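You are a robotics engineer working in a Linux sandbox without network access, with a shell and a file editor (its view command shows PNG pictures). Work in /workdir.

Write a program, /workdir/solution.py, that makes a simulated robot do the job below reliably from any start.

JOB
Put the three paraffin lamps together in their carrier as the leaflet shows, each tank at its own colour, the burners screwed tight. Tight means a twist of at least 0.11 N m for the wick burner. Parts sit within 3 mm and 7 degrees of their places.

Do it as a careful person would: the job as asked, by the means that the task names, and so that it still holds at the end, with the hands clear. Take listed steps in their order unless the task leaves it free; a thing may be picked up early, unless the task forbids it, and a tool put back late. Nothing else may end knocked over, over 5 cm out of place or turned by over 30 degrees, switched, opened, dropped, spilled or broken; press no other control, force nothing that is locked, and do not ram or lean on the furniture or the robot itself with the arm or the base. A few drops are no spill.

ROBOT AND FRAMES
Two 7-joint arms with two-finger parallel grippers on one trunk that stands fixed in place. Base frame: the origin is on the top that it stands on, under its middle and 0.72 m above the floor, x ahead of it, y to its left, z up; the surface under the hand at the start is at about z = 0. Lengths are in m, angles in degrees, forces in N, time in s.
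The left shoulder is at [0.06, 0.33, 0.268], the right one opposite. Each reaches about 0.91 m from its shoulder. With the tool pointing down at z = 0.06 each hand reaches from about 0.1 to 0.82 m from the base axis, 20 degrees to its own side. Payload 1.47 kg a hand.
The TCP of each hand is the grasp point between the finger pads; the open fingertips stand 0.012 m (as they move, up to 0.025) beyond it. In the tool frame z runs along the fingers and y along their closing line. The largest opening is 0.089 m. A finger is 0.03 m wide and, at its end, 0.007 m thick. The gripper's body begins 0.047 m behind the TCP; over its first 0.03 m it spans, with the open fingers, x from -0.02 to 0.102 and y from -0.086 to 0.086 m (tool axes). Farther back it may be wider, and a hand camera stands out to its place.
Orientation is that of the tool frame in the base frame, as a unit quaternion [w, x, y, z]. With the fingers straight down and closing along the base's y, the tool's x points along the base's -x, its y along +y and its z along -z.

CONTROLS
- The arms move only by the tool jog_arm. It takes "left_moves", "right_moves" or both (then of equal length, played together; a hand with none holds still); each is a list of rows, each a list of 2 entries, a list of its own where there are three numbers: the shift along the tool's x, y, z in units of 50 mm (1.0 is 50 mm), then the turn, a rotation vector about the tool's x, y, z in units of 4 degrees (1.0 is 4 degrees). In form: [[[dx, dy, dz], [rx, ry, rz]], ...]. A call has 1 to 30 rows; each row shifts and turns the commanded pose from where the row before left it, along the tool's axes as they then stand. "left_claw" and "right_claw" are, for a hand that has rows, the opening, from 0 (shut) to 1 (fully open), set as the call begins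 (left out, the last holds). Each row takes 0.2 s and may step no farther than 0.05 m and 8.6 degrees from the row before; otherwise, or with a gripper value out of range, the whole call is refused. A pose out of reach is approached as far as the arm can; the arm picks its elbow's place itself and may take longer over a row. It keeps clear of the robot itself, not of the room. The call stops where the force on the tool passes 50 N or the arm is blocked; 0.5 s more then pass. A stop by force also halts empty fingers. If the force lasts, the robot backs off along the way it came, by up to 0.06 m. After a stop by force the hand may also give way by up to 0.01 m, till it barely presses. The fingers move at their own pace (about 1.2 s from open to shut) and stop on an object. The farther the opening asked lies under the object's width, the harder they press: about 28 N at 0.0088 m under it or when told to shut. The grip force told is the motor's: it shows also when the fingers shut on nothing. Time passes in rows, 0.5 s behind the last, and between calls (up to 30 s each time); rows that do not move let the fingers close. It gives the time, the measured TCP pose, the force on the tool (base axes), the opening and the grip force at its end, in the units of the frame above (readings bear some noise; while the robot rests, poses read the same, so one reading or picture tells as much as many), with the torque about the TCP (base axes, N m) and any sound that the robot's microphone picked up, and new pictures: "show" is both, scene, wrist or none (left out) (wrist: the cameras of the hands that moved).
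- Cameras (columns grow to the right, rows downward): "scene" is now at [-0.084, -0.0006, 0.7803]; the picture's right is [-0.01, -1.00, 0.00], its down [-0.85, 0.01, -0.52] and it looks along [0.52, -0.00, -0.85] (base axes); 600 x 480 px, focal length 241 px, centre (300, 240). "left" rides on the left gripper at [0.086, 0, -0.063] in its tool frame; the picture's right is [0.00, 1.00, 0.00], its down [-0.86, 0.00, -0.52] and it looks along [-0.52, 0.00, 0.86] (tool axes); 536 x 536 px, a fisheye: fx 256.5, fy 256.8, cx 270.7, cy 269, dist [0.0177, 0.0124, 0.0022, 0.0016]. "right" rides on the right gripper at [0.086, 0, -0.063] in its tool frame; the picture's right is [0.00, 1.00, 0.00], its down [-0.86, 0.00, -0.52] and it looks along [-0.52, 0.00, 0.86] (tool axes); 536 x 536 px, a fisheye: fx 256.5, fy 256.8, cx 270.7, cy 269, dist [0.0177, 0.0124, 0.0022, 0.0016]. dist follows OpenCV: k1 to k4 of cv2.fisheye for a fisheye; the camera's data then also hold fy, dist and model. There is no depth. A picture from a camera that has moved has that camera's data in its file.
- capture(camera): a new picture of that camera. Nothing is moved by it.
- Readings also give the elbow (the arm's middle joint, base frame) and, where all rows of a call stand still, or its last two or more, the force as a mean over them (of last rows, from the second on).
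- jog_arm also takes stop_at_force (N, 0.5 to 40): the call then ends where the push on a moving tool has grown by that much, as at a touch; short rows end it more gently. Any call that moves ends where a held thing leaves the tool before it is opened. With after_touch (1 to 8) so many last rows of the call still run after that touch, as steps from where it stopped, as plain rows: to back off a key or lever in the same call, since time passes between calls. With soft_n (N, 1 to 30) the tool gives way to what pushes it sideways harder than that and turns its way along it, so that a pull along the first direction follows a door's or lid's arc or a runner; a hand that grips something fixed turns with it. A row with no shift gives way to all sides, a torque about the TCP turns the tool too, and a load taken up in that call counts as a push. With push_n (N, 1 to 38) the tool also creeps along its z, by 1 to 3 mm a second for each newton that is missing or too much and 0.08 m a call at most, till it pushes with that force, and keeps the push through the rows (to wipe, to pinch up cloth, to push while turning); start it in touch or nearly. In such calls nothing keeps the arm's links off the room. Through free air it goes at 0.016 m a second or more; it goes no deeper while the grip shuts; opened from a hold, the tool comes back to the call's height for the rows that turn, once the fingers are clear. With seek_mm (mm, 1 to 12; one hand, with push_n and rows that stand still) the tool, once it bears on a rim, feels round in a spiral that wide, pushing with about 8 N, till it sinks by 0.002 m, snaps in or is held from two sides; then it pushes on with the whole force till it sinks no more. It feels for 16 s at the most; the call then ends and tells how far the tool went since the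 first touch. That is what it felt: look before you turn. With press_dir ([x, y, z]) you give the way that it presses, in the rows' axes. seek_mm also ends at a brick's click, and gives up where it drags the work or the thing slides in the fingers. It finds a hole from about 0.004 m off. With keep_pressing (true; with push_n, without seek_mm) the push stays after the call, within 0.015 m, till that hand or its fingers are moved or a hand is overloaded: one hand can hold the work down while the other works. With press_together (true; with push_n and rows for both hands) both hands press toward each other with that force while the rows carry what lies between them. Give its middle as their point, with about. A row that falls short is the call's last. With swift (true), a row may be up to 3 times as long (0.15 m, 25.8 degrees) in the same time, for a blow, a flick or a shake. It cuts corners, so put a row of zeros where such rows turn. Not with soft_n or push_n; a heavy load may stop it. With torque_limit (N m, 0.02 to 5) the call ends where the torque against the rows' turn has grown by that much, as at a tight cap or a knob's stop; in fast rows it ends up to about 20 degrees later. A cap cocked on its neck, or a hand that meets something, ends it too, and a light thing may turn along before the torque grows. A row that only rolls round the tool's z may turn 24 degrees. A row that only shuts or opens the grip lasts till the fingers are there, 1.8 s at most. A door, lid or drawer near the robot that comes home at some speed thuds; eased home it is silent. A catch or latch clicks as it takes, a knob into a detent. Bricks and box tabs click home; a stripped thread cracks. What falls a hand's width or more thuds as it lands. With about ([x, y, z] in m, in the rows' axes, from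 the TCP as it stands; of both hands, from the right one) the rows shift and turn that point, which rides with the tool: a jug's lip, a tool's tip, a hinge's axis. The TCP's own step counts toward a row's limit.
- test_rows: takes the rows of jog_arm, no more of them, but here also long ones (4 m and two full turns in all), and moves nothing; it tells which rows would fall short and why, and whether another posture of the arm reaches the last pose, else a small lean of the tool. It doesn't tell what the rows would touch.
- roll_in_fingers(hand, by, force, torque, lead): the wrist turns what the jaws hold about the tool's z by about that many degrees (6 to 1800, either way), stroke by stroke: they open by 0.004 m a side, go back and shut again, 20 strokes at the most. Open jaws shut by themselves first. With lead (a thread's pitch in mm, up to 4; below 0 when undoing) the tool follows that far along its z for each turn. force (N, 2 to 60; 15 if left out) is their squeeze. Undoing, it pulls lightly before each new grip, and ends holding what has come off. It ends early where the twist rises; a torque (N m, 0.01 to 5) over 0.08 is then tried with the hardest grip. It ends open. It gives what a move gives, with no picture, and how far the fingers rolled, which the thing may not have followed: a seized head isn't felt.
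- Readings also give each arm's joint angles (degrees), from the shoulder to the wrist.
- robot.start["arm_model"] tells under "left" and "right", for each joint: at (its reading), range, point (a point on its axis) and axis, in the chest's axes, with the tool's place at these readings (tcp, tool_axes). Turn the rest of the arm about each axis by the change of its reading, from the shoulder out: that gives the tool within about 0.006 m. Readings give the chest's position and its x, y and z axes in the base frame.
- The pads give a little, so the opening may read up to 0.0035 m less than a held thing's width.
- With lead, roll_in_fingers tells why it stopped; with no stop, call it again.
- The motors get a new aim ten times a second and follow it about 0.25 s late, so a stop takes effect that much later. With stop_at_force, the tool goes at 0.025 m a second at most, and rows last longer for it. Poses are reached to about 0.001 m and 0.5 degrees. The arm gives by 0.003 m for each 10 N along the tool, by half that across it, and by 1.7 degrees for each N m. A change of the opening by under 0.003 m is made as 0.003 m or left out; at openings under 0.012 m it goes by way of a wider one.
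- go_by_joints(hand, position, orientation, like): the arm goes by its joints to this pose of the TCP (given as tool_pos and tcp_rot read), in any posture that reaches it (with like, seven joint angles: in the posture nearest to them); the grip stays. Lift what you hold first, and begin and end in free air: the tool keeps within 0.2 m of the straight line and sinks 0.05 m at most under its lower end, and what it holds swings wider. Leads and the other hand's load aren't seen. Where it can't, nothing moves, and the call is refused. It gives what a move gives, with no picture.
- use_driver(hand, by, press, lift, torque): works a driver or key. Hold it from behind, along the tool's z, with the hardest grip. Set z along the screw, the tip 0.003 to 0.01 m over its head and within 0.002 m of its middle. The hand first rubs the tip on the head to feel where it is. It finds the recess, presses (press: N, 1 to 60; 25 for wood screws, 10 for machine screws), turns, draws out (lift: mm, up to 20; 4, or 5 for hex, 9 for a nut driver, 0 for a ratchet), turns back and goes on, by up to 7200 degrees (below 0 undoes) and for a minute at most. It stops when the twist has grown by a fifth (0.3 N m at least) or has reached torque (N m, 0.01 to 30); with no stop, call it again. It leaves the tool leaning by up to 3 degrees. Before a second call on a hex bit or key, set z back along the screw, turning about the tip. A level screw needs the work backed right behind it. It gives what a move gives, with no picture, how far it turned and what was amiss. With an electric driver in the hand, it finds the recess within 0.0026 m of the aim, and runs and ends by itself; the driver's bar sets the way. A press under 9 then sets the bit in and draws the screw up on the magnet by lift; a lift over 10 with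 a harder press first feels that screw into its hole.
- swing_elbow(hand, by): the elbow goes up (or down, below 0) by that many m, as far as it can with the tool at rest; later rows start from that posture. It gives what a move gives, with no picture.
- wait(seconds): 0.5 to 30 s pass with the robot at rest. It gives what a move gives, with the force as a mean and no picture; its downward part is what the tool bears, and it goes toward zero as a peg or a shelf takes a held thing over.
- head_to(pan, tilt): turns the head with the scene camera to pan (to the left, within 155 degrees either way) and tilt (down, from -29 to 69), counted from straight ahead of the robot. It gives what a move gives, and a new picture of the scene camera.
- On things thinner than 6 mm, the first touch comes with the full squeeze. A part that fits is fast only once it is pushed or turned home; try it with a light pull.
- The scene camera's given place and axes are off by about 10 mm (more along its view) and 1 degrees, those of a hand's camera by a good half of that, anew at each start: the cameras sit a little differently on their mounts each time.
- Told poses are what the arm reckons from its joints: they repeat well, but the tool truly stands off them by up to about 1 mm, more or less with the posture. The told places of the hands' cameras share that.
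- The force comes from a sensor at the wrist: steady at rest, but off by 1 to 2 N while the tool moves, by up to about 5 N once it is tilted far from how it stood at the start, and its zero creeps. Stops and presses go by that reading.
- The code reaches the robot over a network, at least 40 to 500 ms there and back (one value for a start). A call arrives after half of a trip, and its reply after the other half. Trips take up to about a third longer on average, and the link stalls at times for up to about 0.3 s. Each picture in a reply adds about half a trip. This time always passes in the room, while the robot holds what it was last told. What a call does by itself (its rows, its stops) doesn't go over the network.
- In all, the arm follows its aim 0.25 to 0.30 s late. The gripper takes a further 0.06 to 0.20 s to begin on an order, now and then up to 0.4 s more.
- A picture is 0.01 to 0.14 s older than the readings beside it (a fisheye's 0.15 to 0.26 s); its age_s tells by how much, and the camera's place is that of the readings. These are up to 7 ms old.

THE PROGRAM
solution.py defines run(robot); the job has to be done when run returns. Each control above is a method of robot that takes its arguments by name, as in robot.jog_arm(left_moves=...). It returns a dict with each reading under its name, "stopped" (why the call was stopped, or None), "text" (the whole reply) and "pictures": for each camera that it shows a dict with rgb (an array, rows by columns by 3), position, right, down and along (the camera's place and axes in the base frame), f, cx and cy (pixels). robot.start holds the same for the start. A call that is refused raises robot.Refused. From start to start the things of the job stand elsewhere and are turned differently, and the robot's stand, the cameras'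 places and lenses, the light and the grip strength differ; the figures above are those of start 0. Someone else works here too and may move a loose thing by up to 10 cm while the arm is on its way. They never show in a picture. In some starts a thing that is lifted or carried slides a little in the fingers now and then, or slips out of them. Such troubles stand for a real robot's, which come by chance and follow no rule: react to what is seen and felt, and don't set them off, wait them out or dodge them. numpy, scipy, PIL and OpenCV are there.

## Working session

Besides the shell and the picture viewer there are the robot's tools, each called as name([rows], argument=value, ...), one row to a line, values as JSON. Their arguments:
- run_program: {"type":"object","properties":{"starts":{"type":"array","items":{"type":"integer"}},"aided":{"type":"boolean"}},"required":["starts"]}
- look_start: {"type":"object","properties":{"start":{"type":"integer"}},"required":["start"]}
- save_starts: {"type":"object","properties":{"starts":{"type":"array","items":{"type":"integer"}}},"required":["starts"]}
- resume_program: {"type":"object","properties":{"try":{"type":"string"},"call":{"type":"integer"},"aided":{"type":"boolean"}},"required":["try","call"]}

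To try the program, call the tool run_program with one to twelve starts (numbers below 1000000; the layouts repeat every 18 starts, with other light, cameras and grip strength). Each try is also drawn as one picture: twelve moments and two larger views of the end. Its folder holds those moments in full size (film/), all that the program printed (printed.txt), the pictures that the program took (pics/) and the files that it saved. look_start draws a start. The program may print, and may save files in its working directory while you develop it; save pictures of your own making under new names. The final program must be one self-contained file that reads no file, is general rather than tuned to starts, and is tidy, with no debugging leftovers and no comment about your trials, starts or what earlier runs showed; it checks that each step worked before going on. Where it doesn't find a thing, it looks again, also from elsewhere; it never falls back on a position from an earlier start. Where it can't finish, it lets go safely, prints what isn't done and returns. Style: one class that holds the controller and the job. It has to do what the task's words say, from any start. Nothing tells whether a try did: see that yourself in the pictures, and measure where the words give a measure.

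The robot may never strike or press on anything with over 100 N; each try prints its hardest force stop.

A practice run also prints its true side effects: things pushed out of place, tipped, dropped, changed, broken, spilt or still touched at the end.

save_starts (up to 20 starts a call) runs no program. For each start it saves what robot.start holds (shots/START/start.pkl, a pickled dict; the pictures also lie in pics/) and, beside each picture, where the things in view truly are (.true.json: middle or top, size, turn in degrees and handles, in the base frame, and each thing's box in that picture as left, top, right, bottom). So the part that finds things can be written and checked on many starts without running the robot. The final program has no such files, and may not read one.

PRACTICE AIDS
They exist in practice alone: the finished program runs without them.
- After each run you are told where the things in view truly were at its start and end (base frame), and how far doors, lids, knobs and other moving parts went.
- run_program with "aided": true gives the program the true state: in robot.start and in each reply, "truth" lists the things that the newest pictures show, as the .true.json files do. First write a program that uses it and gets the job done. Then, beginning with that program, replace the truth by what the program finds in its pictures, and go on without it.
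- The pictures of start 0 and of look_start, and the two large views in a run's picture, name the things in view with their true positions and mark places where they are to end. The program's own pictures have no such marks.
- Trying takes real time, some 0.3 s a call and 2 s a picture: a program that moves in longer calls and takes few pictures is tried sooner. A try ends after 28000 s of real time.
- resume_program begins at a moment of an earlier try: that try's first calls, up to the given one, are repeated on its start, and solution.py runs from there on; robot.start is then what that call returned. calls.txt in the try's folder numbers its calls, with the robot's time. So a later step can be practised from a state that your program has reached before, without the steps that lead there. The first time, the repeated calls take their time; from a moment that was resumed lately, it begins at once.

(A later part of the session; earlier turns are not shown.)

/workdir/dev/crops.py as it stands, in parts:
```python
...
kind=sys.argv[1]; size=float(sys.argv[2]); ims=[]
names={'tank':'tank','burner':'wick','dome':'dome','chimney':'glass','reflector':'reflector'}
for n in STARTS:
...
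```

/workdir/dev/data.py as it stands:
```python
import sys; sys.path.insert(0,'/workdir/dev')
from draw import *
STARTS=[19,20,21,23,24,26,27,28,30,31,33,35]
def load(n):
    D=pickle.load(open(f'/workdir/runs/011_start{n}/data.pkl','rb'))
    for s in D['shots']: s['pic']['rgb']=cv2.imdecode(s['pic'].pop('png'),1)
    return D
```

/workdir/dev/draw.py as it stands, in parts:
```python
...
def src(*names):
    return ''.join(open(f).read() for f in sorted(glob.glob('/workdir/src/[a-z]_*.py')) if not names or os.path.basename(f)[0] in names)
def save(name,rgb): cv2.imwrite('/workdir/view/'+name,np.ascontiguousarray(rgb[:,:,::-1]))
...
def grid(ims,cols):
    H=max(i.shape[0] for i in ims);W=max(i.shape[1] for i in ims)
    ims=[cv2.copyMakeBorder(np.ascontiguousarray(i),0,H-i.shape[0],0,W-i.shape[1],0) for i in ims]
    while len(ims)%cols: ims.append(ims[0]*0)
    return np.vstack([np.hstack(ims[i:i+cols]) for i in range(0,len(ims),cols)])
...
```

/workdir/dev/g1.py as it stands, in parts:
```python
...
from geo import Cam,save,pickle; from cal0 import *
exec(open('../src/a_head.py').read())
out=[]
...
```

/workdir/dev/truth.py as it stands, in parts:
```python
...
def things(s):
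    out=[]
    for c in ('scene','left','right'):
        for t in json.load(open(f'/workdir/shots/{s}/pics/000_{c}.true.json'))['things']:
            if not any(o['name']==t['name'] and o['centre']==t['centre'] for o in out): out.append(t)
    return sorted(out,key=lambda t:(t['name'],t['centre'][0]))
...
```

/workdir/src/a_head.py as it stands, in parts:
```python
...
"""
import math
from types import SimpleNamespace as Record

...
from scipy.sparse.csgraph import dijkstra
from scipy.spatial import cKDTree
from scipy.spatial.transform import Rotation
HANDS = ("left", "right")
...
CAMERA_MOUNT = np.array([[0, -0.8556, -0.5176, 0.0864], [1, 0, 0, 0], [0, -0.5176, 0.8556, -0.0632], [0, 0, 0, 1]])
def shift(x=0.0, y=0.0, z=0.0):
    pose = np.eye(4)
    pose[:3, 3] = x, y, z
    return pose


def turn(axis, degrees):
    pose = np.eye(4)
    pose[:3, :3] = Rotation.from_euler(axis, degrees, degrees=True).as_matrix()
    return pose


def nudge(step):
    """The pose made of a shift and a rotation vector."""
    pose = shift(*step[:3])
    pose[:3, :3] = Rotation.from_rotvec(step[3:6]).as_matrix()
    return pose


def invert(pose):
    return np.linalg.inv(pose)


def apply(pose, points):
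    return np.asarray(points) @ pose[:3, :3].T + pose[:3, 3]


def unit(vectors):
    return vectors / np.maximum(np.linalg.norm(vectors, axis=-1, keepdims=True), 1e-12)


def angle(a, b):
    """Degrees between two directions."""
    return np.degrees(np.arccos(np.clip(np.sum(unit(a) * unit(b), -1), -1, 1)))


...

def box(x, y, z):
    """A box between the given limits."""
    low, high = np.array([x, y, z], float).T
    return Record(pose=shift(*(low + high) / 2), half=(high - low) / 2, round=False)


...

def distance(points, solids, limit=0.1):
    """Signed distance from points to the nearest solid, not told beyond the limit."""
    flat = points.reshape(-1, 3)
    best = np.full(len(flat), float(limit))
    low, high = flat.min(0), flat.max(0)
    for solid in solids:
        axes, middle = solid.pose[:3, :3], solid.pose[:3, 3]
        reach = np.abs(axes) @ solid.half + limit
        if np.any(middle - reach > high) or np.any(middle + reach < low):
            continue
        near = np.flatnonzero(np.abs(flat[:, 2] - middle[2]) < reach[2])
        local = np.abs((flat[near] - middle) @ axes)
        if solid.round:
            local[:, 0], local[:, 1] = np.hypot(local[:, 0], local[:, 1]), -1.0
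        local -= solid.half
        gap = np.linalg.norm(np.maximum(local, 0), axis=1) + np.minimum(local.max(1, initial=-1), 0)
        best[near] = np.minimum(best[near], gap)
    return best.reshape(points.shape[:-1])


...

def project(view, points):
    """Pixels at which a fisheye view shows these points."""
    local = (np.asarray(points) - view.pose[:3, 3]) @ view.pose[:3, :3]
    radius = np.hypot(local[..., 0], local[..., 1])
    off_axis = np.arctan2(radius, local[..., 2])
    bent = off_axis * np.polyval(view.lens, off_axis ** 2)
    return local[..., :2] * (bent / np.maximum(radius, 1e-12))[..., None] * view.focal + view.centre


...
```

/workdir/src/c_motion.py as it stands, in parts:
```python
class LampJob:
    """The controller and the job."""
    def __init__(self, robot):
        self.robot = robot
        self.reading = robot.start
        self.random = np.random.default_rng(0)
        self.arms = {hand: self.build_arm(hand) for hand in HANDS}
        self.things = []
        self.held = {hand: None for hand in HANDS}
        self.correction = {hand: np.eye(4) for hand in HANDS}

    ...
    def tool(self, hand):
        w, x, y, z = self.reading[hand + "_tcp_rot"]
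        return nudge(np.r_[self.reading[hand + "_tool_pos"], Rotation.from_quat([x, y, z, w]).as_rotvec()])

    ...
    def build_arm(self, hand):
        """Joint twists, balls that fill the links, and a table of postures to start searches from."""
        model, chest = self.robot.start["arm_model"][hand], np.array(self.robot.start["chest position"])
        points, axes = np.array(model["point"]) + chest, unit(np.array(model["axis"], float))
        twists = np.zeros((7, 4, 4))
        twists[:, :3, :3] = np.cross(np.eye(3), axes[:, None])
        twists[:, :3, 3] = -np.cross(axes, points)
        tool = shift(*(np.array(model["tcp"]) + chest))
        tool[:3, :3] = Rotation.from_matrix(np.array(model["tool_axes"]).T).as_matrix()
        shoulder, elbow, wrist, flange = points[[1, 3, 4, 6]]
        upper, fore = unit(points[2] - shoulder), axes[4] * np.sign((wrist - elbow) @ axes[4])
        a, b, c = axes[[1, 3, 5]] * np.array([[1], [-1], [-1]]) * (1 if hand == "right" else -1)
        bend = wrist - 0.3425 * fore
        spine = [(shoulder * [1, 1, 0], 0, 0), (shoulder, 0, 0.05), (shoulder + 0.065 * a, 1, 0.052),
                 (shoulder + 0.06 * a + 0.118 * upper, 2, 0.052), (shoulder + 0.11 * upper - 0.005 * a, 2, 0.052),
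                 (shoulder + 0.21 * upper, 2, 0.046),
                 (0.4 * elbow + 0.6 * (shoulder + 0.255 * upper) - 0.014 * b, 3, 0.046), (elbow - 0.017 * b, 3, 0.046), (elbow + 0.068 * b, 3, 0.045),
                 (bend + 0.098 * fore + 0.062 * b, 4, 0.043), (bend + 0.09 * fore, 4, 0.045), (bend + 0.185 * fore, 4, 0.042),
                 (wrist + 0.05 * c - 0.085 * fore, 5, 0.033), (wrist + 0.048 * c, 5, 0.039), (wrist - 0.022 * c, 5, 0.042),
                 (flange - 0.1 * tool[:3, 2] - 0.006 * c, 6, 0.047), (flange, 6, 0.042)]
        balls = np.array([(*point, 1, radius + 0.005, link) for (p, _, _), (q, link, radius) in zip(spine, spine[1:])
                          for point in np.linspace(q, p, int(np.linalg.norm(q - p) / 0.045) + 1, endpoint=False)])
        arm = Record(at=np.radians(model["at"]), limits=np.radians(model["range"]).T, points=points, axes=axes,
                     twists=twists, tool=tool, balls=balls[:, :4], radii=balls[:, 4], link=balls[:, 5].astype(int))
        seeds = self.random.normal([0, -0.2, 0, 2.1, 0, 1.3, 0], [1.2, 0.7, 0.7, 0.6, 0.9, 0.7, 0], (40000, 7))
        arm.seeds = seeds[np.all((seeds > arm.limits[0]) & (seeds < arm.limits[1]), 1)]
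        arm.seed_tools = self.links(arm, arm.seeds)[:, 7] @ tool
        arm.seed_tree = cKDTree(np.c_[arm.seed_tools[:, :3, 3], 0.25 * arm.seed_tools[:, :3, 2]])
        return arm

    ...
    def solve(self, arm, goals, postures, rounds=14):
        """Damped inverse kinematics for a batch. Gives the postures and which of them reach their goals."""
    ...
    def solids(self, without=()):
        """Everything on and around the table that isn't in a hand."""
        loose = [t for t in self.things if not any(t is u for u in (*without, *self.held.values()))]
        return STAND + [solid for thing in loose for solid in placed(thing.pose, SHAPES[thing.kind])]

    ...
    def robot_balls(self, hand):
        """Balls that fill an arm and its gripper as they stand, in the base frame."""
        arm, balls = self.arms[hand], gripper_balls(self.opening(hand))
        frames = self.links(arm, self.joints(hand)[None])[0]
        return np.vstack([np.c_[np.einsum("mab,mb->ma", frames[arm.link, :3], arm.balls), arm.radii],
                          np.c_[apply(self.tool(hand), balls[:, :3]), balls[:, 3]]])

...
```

View /workdir/view/a.png

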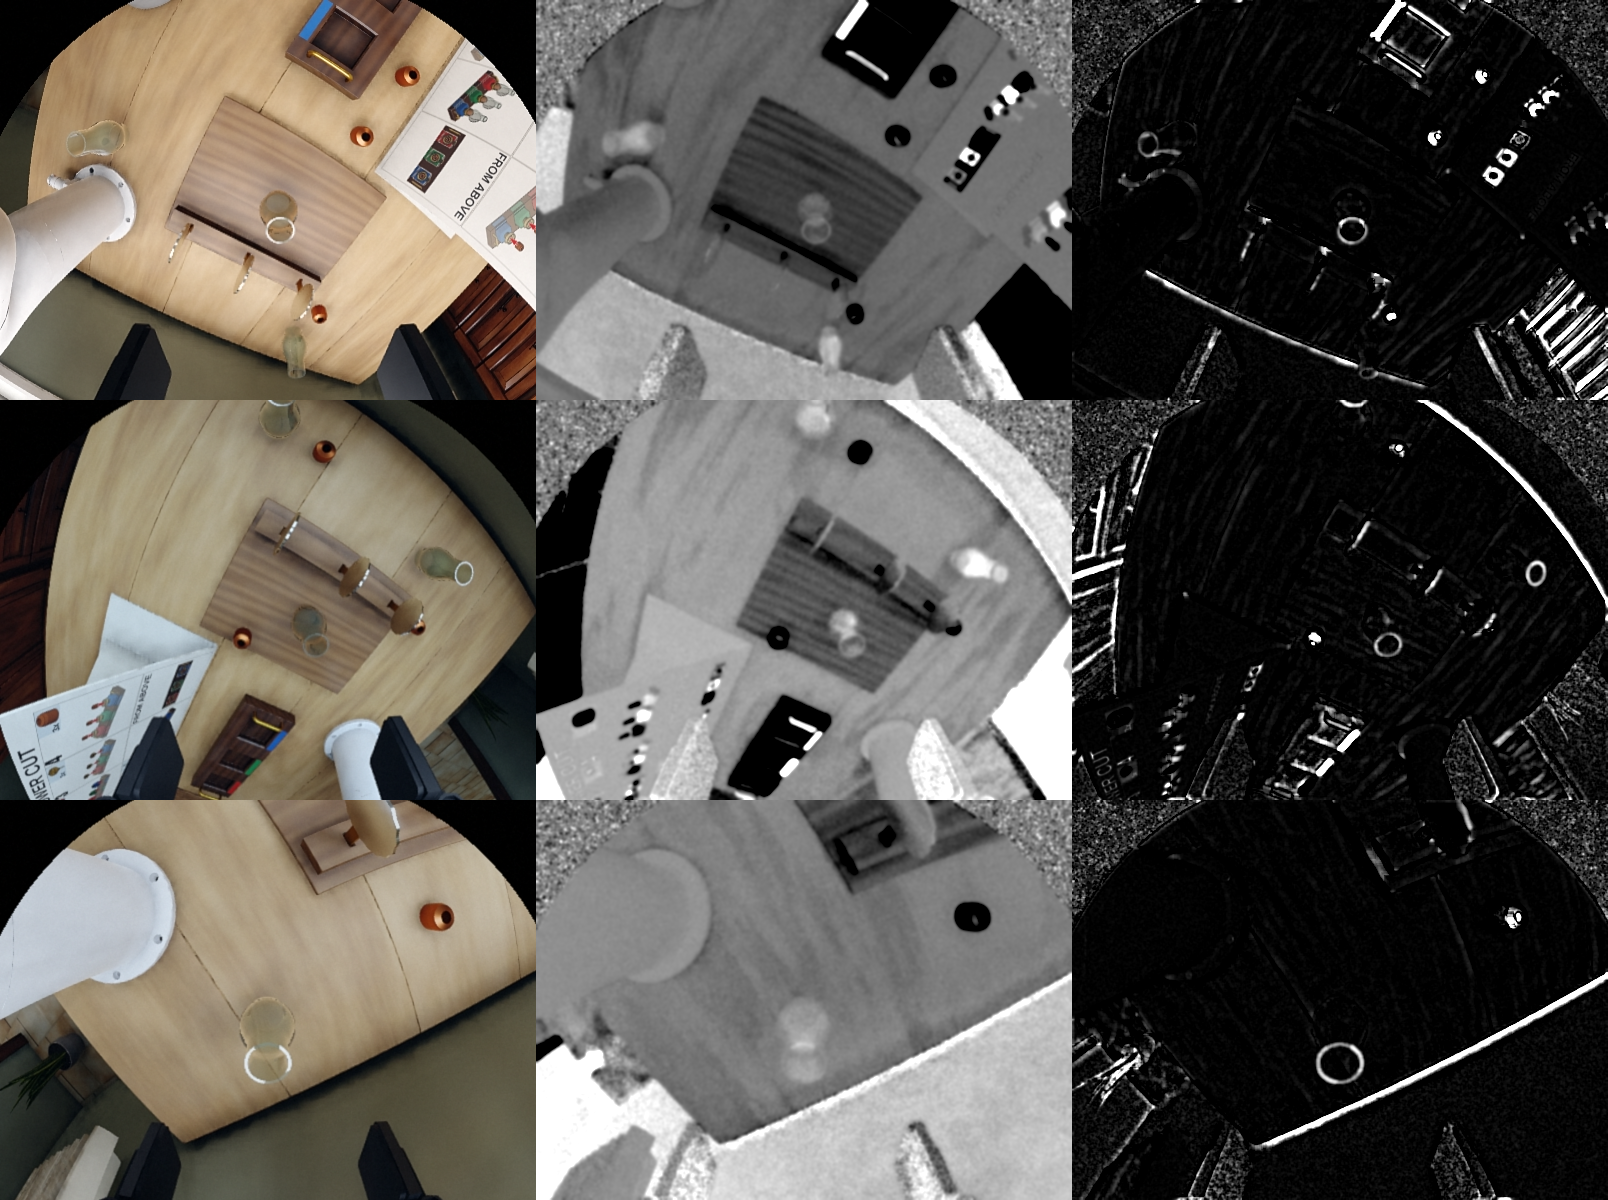

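```bash
cd /workdir; python - <<'EOF'
s=open('src/a_head.py').read()
s=s.replace("import math\n","import functools\nimport itertools\nimport math\n").replace("from scipy.spatial import cKDTree","from scipy.spatial import ConvexHull, cKDTree")
old=s[s.index("def box("):s.index("def distance(")]
new='''def box(x, y, z, colour=None, bevel=0.0):
    """A box between the given limits."""
    low, high = np.array([x, y, z], float).T
    half = (high - low) / 2
    corners = [signs * (half - bevel * cut) for signs in itertools.product((-1, 1), repeat=3) for cut in 1 - np.eye(3)]
    return Record(pose=shift(*(low + high) / 2), half=half, round=False, colour=colour, corners=np.array(corners))


def rod(profile, colour=None):
    """A body turned about the z axis from pairs of radius and height."""
    radii, heights = np.array(profile, float).T
    middle, around = (heights[0] + heights[-1]) / 2, np.linspace(0, 2 * np.pi, 28, endpoint=False)
    corners = [(1.004 * r * math.cos(a), 1.004 * r * math.sin(a), z - middle) for r, z in profile for a in around]
    return Record(pose=shift(z=middle), half=np.array([radii.max(), radii.max(), heights[-1] - middle]), round=True,
                  colour=colour, corners=np.array(corners))


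def tube(radius, z0, z1, colour=None):
    return rod([(radius, z0), (radius, z1)], colour)


def placed(pose, solids):
    return [Record(**{**vars(solid), "pose": pose @ solid.pose}) for solid in solids]


'''
s=s.replace(old,new)
s=s[:s.index("\n\ndef project(")]
open('src/a_head.py','w').write(s)
EOF
cat > src/b_shapes.py <<'EOF'


PAINTS = ("red", "green", "blue")
COLOURS = (*PAINTS, "brass", "copper", "black", "white", "board", "glass", "rim", None)
POCKETS = {"red": 0.096, "green": 0.0, "blue": -0.096}
SLOTS = (-0.088, 0.0, 0.088)
SHAPES = {
    **{paint + " tank": [
        box((-0.027, 0.027), (-0.027, 0.027), (0, 0.038), paint, 0.0015), tube(0.012, 0.038, 0.046, "brass"),
        tube(0.007, 0.046, 0.0461, "black"), box((0.027, 0.037), (-0.0085, 0.0085), (0.022, 0.04), "brass"),
        box((0.03, 0.034), (-0.0055, 0.0055), (0.04, 0.0401), "black")] for paint in PAINTS},
    "burner": [tube(0.0037, 0, 0.02, "white"), tube(0.0064, 0.02, 0.027, "brass"), tube(0.012, 0.027, 0.035, "brass"),
               tube(0.0213, 0.035, 0.047, "brass"), tube(0.0035, 0.047, 0.056, "brass"), tube(0.0033, 0.056, 0.06, "black")],
    "dome": [rod([(0.0134, 0), (0.0134, 0.018), (0.007, 0.025)], "copper"), tube(0.0062, 0.025, 0.0251, "black")],
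    "reflector": [box((-0.001, 0.001), (-0.0049, 0.0049), (0, 0.042), "brass"),
                  *placed(shift(z=0.0665) @ turn("y", 90), [tube(0.0265, -0.0015, 0.0015), tube(0.0268, 0, 0.0001, "rim")])],
    "chimney": [rod([(0.0177, 0), (0.0182, 0.011)], "glass"),
                rod([(0.0182, 0.011), (0.022, 0.025), (0.0228, 0.035), (0.0223, 0.041), (0.02, 0.051), (0.0156, 0.066)], "glass"),
                rod([(0.0156, 0.066), (0.0148, 0.096)], "glass"), tube(0.0143, 0.096, 0.0961, "rim")],
    "carrier": [box((-0.05, 0.05), (-0.15, 0.15), (0, 0.0283)),
                *[box((-0.03, 0.03), (y - 0.004, y + 0.004), (0.028, 0.052)) for y in (-0.141, 0.141)],
                *[box((-0.0484, -0.0372), (y - 0.029, y + 0.029), (0.0283, 0.0285), paint) for paint, y in POCKETS.items()]],
    "leaflet": [box((0, 0.195), (-0.21, 0.21), (0, 0.001), "white"),
                *placed(turn("y", 29), [box((0, 0.002), (-0.21, 0.21), (0, 0.305), "white"),
                                        box((0.002, 0.06), (-0.2, 0.2), (0.04, 0.26))])],
    "rack": [box((-0.128, 0.128), (-0.051, 0.153), (0, 0.008), "board"), box((-0.12, 0.12), (-0.02, 0.02), (0, 0.038)),
             *[solid for x in SLOTS for solid in placed(shift(x), [tube(0.007, 0.038, 0.0381, "black")])]],
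    "rail": [box((-0.127, 0.127), (-0.029, 0.173), (0, 0.008), "board"), box((-0.121, 0.121), (-0.016, 0.016), (0, 0.025))],
    "room": [box((-2, 2), (-2, 2), (-1, 0)), box((-2, 2), (-1, -0.62), (0, 0.25)), box((-2, 2), (-1, -0.595), (0.222, 0.25)),
             box((-2, 2), (-1, -0.635), (0, 0.6)), box((-2, 2), (-1, -0.665), (0, 2)),
             box((-2, -0.42), (-1, -0.5), (0, 2)), box((0.5, 2), (-1, -0.5), (0, 2))],
    "stand": [tube(0.055, 0, 0.1), box((-0.12, 0.088), (-0.04, 0.04), (0.08, 0.125)),
              box((-0.25, -0.04), (-0.08, 0.08), (0.68, 0.9)),
              *placed(shift(0.005, 0, 0.11) @ turn("y", -13), [tube(0.03, 0, 0.7)]),
              *[solid for y in (-0.33, 0.33) for solid in placed(shift(0.06, y), [
                  tube(0.066, 0, 0.012), tube(0.048, 0, 0.15), box((-0.11, 0), (-0.03, 0.03), (0, 0.06))])]],
}


@functools.cache
def mesh(kind):
    """Face planes of a shape's convex pieces, and points along their edges with the two faces that meet there."""
    planes, starts, rows = [], [], []
    for solid in SHAPES[kind]:
        hull = ConvexHull(apply(solid.pose, solid.corners))
        faces, index = np.unique(hull.equations.round(7), axis=0, return_inverse=True)
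        starts.append(len(planes))
        planes.extend(faces)
        spacing = max(0.002, solid.half.max() / 20)
        for face, (corners, neighbours) in enumerate(zip(hull.simplices, hull.neighbors)):
            for k, neighbour in enumerate(neighbours):
                if solid.colour and index[face] < index[neighbour]:
                    a, b = hull.points[np.delete(corners, k)]
                    count = round(np.linalg.norm(b - a) / spacing + 0.2)
                    rows += [(*(a + (b - a) * (i + 0.5) / count), *(b - a), *solid.pose[:3, 3], starts[-1] + index[face],
                              starts[-1] + index[neighbour], COLOURS.index(solid.colour)) for i in range(count)]
    rows = np.reshape(rows, (-1, 12))
    return Record(planes=np.array(planes), starts=starts, colours=np.array([COLOURS.index(s.colour) for s in SHAPES[kind]]),
                  points=rows[:, :3], along=rows[:, 3:6], middles=rows[:, 6:9], faces=rows[:, 9:11].astype(int),
                  colour=rows[:, 11].astype(int), radius=max(np.linalg.norm(apply(s.pose, s.corners), axis=1).max()
                                                             for s in SHAPES[kind]))


def depths(kind, eye, rays):
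    """How far rays from the eye run before they enter each piece of a shape, all in the shape's frame."""
    shape = mesh(kind)
    toward = rays @ shape.planes[:, :3].T + 1e-12
    reach = -(shape.planes[:, :3] @ eye + shape.planes[:, 3]) / toward
    enter = np.maximum.reduceat(np.where(toward < 0, reach, 0), shape.starts, 1)
    leave = np.minimum.reduceat(np.where(toward > 0, reach, np.inf), shape.starts, 1)
    return np.where(enter < leave, enter, np.inf)


def outline(kind, eye):
    """Points of a shape's colour borders as seen from the eye, with their outward directions and colours."""
    shape = mesh(kind)
    facing = (shape.planes[:, :3] @ eye + shape.planes[:, 3] > 0)[shape.faces]
    on = facing[:, 0] != facing[:, 1]
    points, colours = shape.points[on], shape.colour[on]
    outward = unit(np.cross(points - eye, shape.along[on]))
    outward *= np.sign(np.sum(outward * (points - shape.middles[on]), 1, keepdims=True))
    beside = depths(kind, eye, unit(points + 0.0004 * outward - eye))
    nearest = beside.min(1)
    merged = np.isfinite(nearest) & (shape.colours[beside.argmin(1)] == colours)
    keep = ~merged & (nearest > np.linalg.norm(points - eye, axis=1) - 0.001)
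    return points[keep], outward[keep], colours[keep]


def project(view, points):
    """Pixels at which a fisheye view shows these points."""
    local = (np.asarray(points) - view.pose[:3, 3]) @ view.pose[:3, :3]
    radius = np.hypot(local[..., 0], local[..., 1])
    off_axis = np.minimum(np.arctan2(radius, local[..., 2]), 1.6)
    bent = off_axis * np.polyval(view.lens, off_axis ** 2)
    return local[..., :2] * (bent / np.maximum(radius, 1e-12))[..., None] * view.focal + view.centre


def sample(image, pixels):
    """Interpolated values of an image at a two-dimensional array of pixels."""
    return cv2.remap(image, pixels.astype(np.float32), None, cv2.INTER_LINEAR)


def ramp(values, low, high):
    return np.clip((values - low) / (high - low), 0, 1)


def colour_maps(rgb):
    """How much each pixel looks like each of the COLOURS."""
    soft = cv2.GaussianBlur(rgb, (0, 0), 0.7)
    red, green, blue = np.log(soft + 8).transpose(2, 0, 1)
    u, v, light = red - green, green - blue, soft.max(2)
    cool, hue = -u - 0.5 * v, cv2.GaussianBlur(np.clip(0.5 * v - u, -0.2, 0.2), (0, 0), 1)
    maps = {
        "red": ramp(u - 1.4 * np.maximum(v, 0), 0.2, 0.6),
        "green": ramp(np.minimum(-u, 3 * v), 0.05, 0.35),
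        "blue": ramp(np.minimum(-u, -1.5 * v), 0.08, 0.35),
        "brass": ramp(v - 0.3 * np.maximum(u - 0.3, 0), 0.34, 0.7),
        "copper": ramp(np.minimum(np.minimum(u - 0.1, 1.6 * v), u - 0.5 * v + 0.15), 0.2, 0.5),
        "black": ramp(light, 80, 25),
        "white": ramp(cool, -0.2, -0.05) * ramp(light, 40, 80),
        "board": -8 * hue,
        "glass": 10 * hue,
        "rim": ramp(cv2.morphologyEx(cool, cv2.MORPH_TOPHAT, np.ones((9, 9), np.uint8)), 0.02, 0.3) * ramp(light, 30, 60),
    }
    return np.array([maps[colour] for colour in COLOURS[:-1]], np.float32)


def find_borders(view, points, outward, colours, reach):
    """Look across each outline point, as far as the reach, for the border of its colour.

    Gives the outward offsets in pixels, how clear each border is, and the metres that a pixel spans there.
    """
    pixel = np.linalg.norm(points - view.pose[:3, 3], axis=1) / view.focal[0]
    span = int(2 * max(reach / pixel.mean(), 1.5))
    steps = np.arange(-span - 8, span + 9) / 2
    at = project(view, points)
    across = at[:, None] + steps[:, None] * (project(view, points + outward * pixel[:, None]) - at)[:, None]
    height, width = view.rgb.shape[:2]
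    level = sample(view.maps.reshape(-1, width), np.clip(across, 0, height - 1) + np.outer(colours, [0, height])[:, None])
    rgb = sample(view.rgb, across)
    sharp = np.linalg.norm(rgb[:, 6:-10] - rgb[:, 10:-6], axis=2)
    clear = ramp(level[:, 4:-12] - level[:, 12:-4], 0, 0.6)
    response = clear * sharp / (sharp + 120)
    faint, line = colours == COLOURS.index("glass"), colours == COLOURS.index("rim")
    response[faint] = np.maximum(level[faint, :-16] - level[faint, 16:], 0)
    response[line] = level[line, 8:-8]
    clear[faint], clear[line] = ramp(response[faint], 0, 0.5), ramp(response[line], 0, 0.25)
    steps, rows = steps[8:-8], np.arange(len(points))
    peak = (response * (1 - 2 * (steps / span) ** 2)).argmax(1)
    weights = np.maximum(response - 0.5 * response[rows, peak, None], 0) * (np.abs(steps - steps[peak, None]) < 2.1)
    return weights @ steps / (weights.sum(1) + 1e-9), clear[rows, peak], pixel
EOF
sed -i 's/return STAND + \[solid for thing in loose/return [solid for thing in loose/; s/self.things = \[\]/self.things = [Record(kind="stand", pose=np.eye(4))]/' src/c_motion.py
cat > src/d_vision.py <<'EOF'

    # Seeing

    def make_view(self, hand, picture):
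        """A wrist picture with its camera, its colour maps and how far it sees past the robot itself."""
        told = shift(*picture["position"])
        told[:3, :3] = Rotation.from_matrix(np.array([picture["right"], picture["down"], picture["along"]]).T).as_matrix()
        rgb = picture["rgb"].astype(np.float32)
        view = Record(hand=hand, told=told, pose=told @ self.correction[hand], tool=told @ invert(CAMERA_MOUNT),
                      lens=np.r_[picture["dist"][::-1], 1], focal=np.array([picture["f"], picture["fy"]]),
                      centre=np.array([picture["cx"], picture["cy"]]), rgb=rgb, maps=colour_maps(rgb),
                      robot=np.vstack([self.robot_balls(h) for h in HANDS]))
        self.shade(view)
        return view

    @staticmethod
    def shade(view):
        rows, columns = view.rgb.shape[:2]
        view.range = np.zeros((rows, columns), np.float32)
        cv2.circle(view.range, (columns // 2, rows // 2), int(0.53 * columns), 9.0, -1)
        view.range[:5] = view.range[-5:] = view.range[:, :5] = view.range[:, -5:] = 0
        offsets, radii = view.robot[:, :3] - view.pose[:3, 3], view.robot[:, 3]
        lengths = np.linalg.norm(offsets, axis=1)
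        across = unit(np.cross(offsets, view.pose[:3, 0]))
        around = np.linspace(0, 2 * np.pi, 16, endpoint=False)[:, None, None]
        rims = offsets + 1.2 * radii[:, None] * (np.cos(around) * across + np.sin(around) * np.cross(unit(offsets), across))
        pixels = project(view, rims + view.pose[:3, 3]).round().astype(np.int32)
        shown = (lengths > 1.5 * radii) & (angle(offsets, view.pose[:3, 2]) < 85)
        for i in sorted(np.flatnonzero(shown), key=lambda i: -lengths[i]):
            cv2.fillConvexPoly(view.range, pixels[:, i].copy(), float(lengths[i]))

    def is_visible(self, view, points, without=()):
        """Which points a view shows, past the robot and the other things."""
        eye = view.pose[:3, 3]
        lengths, rays = np.linalg.norm(points - eye, axis=1), unit(points - eye)
        column, row = np.clip(project(view, points).round().astype(int), 0, len(view.range) - 1).T
        visible = lengths < view.range[row, column]
        for thing in self.things:
            if thing.kind != "room" and not any(thing is other for other in without):
                away = thing.pose[:3, 3] - eye
                near = np.flatnonzero(visible & (away @ away - (rays @ away) ** 2 < mesh(thing.kind).radius ** 2))
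                if len(near):
                    hits = depths(thing.kind, -away @ thing.pose[:3, :3], rays[near] @ thing.pose[:3, :3])
                    visible[near] = hits.min(1) > lengths[near] - 0.002
        return visible

    def borders(self, thing, pose, views, reach):
        """For each view, the visible outline of a thing at this pose and the borders found near it."""
        for view in views:
            points, outward, colours = outline(thing.kind, apply(invert(pose), view.pose[:3, 3]))
            points, outward = apply(pose, points), outward @ pose[:3, :3].T
            seen = self.is_visible(view, points, [thing]) if len(points) else []
            if np.sum(seen) > 5:
                points, outward, colours = points[seen], outward[seen], colours[seen]
                yield view, points, outward, colours, *find_borders(view, points, outward, colours, reach)

    def likeness(self, thing, pose, views):
        """The share of a thing's visible outline that the views bear out."""
        found, total = 0.0, 20.0
        for *_, colours, offsets, clear, _ in self.borders(thing, pose, views, 0.002):
            faint = colours == COLOURS.index("glass")
            found += np.sum(clear * np.exp(-(offsets / np.where(faint, 4, 1.3)) ** 2) * np.where(faint, 0.5, 1))
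            total += np.sum(np.where(faint, 0.5, 1))
        return found / total

    def fit(self, thing, pose, views, spread, reaches, pivot=None, calibrate=None):
        """Refine a pose until the thing's outline lies on the borders in the views.

        The spread tells how far the pose may be off, in millimetres along and degrees about the axes of the pivot.
        With a hand to calibrate, the place of its camera is refined along with it.
        """
        pivot = shift(*apply(pose, SHAPES[thing.kind][0].pose[:3, 3])) if pivot is None else pivot
        prior = np.r_[np.multiply(spread, np.repeat([0.001, np.pi / 180], 3)), np.repeat([0.008, 0.012], 3)] ** -2.0
        first, moved = invert(pivot) @ pose, np.zeros(12)
        for reach in reaches:
            rows = []
            for view, points, outward, colours, offsets, clear, pixel in self.borders(thing, pose, views, reach / 1000):
                slopes = [np.c_[outward @ frame[:3, :3], np.cross(points - frame[:3, 3], outward) @ frame[:3, :3]]
                          for frame in (shift(*(pivot[:3, :3] @ moved[:3])) @ pivot, view.pose)]
                noise = pixel * np.where(colours == COLOURS.index("glass"), 5, 1)
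                rows.append(np.c_[slopes[0], slopes[1] * -float(view.hand == calibrate), offsets * pixel, clear, noise])
            if not rows:
                break
            rows = np.vstack(rows)
            slopes, (misses, clear, noise), step = rows[:, :12], rows[:, 12:].T, np.zeros(12)
            for tolerance in (0.5, 0.3, 0.15):
                weights = clear / noise ** 2 / (1 + ((misses - slopes @ step) / (tolerance * reach / 1000 + 0.4 * noise)) ** 2) ** 2
                step = np.linalg.solve((slopes.T * weights) @ slopes + np.diag(prior), (slopes.T * weights) @ misses - prior * moved)
            moved += step
            pose = pivot @ nudge(moved) @ first
            if calibrate:
                self.correction[calibrate] = self.correction[calibrate] @ nudge(step[6:])
                for view in views:
                    view.pose = view.told @ self.correction[view.hand]
        return pose
EOF
cat > dev/pv.py <<'EOF'
from data import *
exec(src('a','b','c','d'),globals())
import time
CAL=pickle.load(open('/workdir/dev/cal.pkl','rb'))
def setup(n,cal=True):
    D=load(n)
    class R: start=D['start']
    j=LampJob(R)
    if cal:
        for h in HANDS: j.correction[h]=nudge(CAL[n,h][:6])
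    V=[]
    for s in D['shots']:
        j.reading=s['reading']; v=j.make_view(s['hand'],s['pic']); v.tag=s['tag']; v.truth=s['truth'] or []; V.append(v)
    j.car=[t for v in V for t in v.truth if t['name']=='lamp carrier'][0]['centre']; j.layout=D['layout']
    return j,V
PAL=[(255,255,255),(255,255,255),(255,255,255),(0,255,255),(0,255,255),(0,255,0),(255,0,255),(0,255,255),(255,0,0),(0,0,255)]
def overlay(j,thing,pose,view,size=0.05,px=330,centre=None):
    P=apply(pose,[0,0,0.02]) if centre is None else centre; uv=project(view,P); r=size*256/np.linalg.norm(P-view.pose[:3,3]); k=px/(2*r)
    M=np.array([[k,0,px/2-k*uv[0]],[0,k,px/2-k*uv[1]]]); im=cv2.warpAffine(view.rgb,M,(px,px),flags=cv2.INTER_CUBIC).clip(0,255).astype(np.uint8)
    for _,points,outward,colours,off,clear,pix in j.borders(thing,pose,[view],0.002):
        for p,c,cl in zip(project(view,points)@M[:,:2].T+M[:,2],colours,clear): cv2.circle(im,tuple(np.round(p*8).astype(int)),8,PAL[c] if cl>0.3 else (90,90,90),-1,cv2.LINE_AA,3)
    return im
def kind_of(t):
    n=t['name']
    if 'rail' in n or 'rack' in n or 'board' in n: return None
    return n.split()[0]+' tank' if 'tank' in n else 'burner' if 'wick' in n else 'dome' if 'dome' in n else 'chimney' if 'glass' in n else 'reflector' if 'reflector' in n else None
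def true_pose(t):
    k=kind_of(t); T=shift(t['centre'][0],t['centre'][1],t['foot_top_z'][0])
    if 'tank' in k: T=T@turn('z',t['yaw']+90)@shift(-0.005)
    return T
def closeups(V,kind):
    out={}
    for v in V:
        if v.tag.startswith(kind): out.setdefault(v.tag,[]).append(v)
    for tag,vs in out.items():
        ts=[t for t in vs[-1].truth if kind_of(t) and kind in kind_of(t)]
        if ts:
            t=min(ts,key=lambda t:np.linalg.norm(t['centre']-vs[-1].tool[:3,3]))
            if np.linalg.norm(t['centre']-vs[-1].tool[:3,3])<0.13: yield t,vs
EOF
cat > /tmp/t5.py <<'EOF'
import sys; sys.path.insert(0,'/workdir/dev')
from pv import *
ims=[]
for n in(20,23):
    j,V=setup(n)
    for kind,size in(('tank',0.05),('burner',0.035),('dome',0.025),('chimney',0.05),('reflector',0.05)):
        k=0
        for t,vs in closeups(V,kind):
            if t['tilt']>3: continue
            th=Record(kind=kind_of(t),pose=true_pose(t)); t0=time.time()
            P=j.fit(th,th.pose,vs,[5,5,2,3,3,5],[4,3,2,1,1]); dt=time.time()-t0
            d=invert(th.pose)@P; print(n,kind,(d[:3,3]*1e3).round(1),Rotation.from_matrix(d[:3,:3]).as_rotvec(degrees=True).round(1),round(j.likeness(th,P,vs),2),round(dt,3))
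            if k==0: ims+=[overlay(j,th,P,v,size,390,np.array(t['centre'])) for v in vs]
            k+=1
save('a.png',grid(ims,5))
EOF
python /tmp/t5.py
```

```text
20 tank [-0.5  0.9 -1.1] [ 1.7  0.8 -0.1] 0.46 0.033
20 tank [-0.6 -0.6 -0.8] [-1.5  1.1  0.4] 0.46 0.03
20 tank [ 0.3 -0.2 -0.3] [-1.5 -0.6 -0.3] 0.55 0.029
20 burner [-0.3 -2.   0.2] [-2.7  1.   1.6] 0.62 0.031
20 dome [ 1.1 -0.9  0.1] [-0.4  0.5 -1.7] 0.73 0.018
20 dome [0.3 0.7 0.8] [ 1.7 -1.   1.7] 0.58 0.009
20 dome [-0.1 -0.4 -0.4] [ 0.8  0.2 -1.8] 0.61 0.009
20 chimney [-1.5 -0.2 -1.5] [-0.  -0.3  0. ] 0.45 0.041
20 chimney [ 7.4 -1.1 -0.8] [-0.6 -4.6  0.3] 0.64 0.016
20 chimney [ 3.2  1.1 -1.6] [ 0.6 -2.3 -0.6] 0.68 0.016
20 reflector [ 2.3 -0.2  2.4] [-0.4 -0.7 -0.9] 0.38 0.014
23 tank [-0.3  1.6 -0. ] [ 2.3  0.1 -1.3] 0.48 0.017
23 tank [-2.1 -0.8 -0. ] [ 0.2  3.  -0.5] 0.48 0.016
23 tank [-0.7  0.5  0.2] [ 0.9  2.  -0.2] 0.61 0.016
23 burner [ 0.7 -0.  -1. ] [ 0.2 -1.8 -1.5] 0.5 0.014
23 burner [ 1.4  0.1 -0.3] [-0.1 -1.5  0.2] 0.66 0.014
23 dome [0.2 0.4 0.2] [1.1 0.5 1.5] 0.6 0.01
23 dome [ 0.4 -0.   0.2] [ 0.6  0.1 -0. ] 0.53 0.009
23 dome [0.  0.2 0.6] [ 0.3  0.2 -0.1] 0.65 0.009
23 chimney [ 0.1 -7.2 -0.3] [-4.9  0.1  0. ] 0.49 0.016
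23 chimney [ 7.   1.2 -1.1] [ 0.7 -4.6  0.1] 0.68 0.015
23 chimney [ 3.6  5.4 -1. ] [ 3.6 -2.3  0.4] 0.56 0.015
23 reflector [ 1.5  0.3 -0.3] [-0.2 -1.5 -0.6] 0.41 0.008
```

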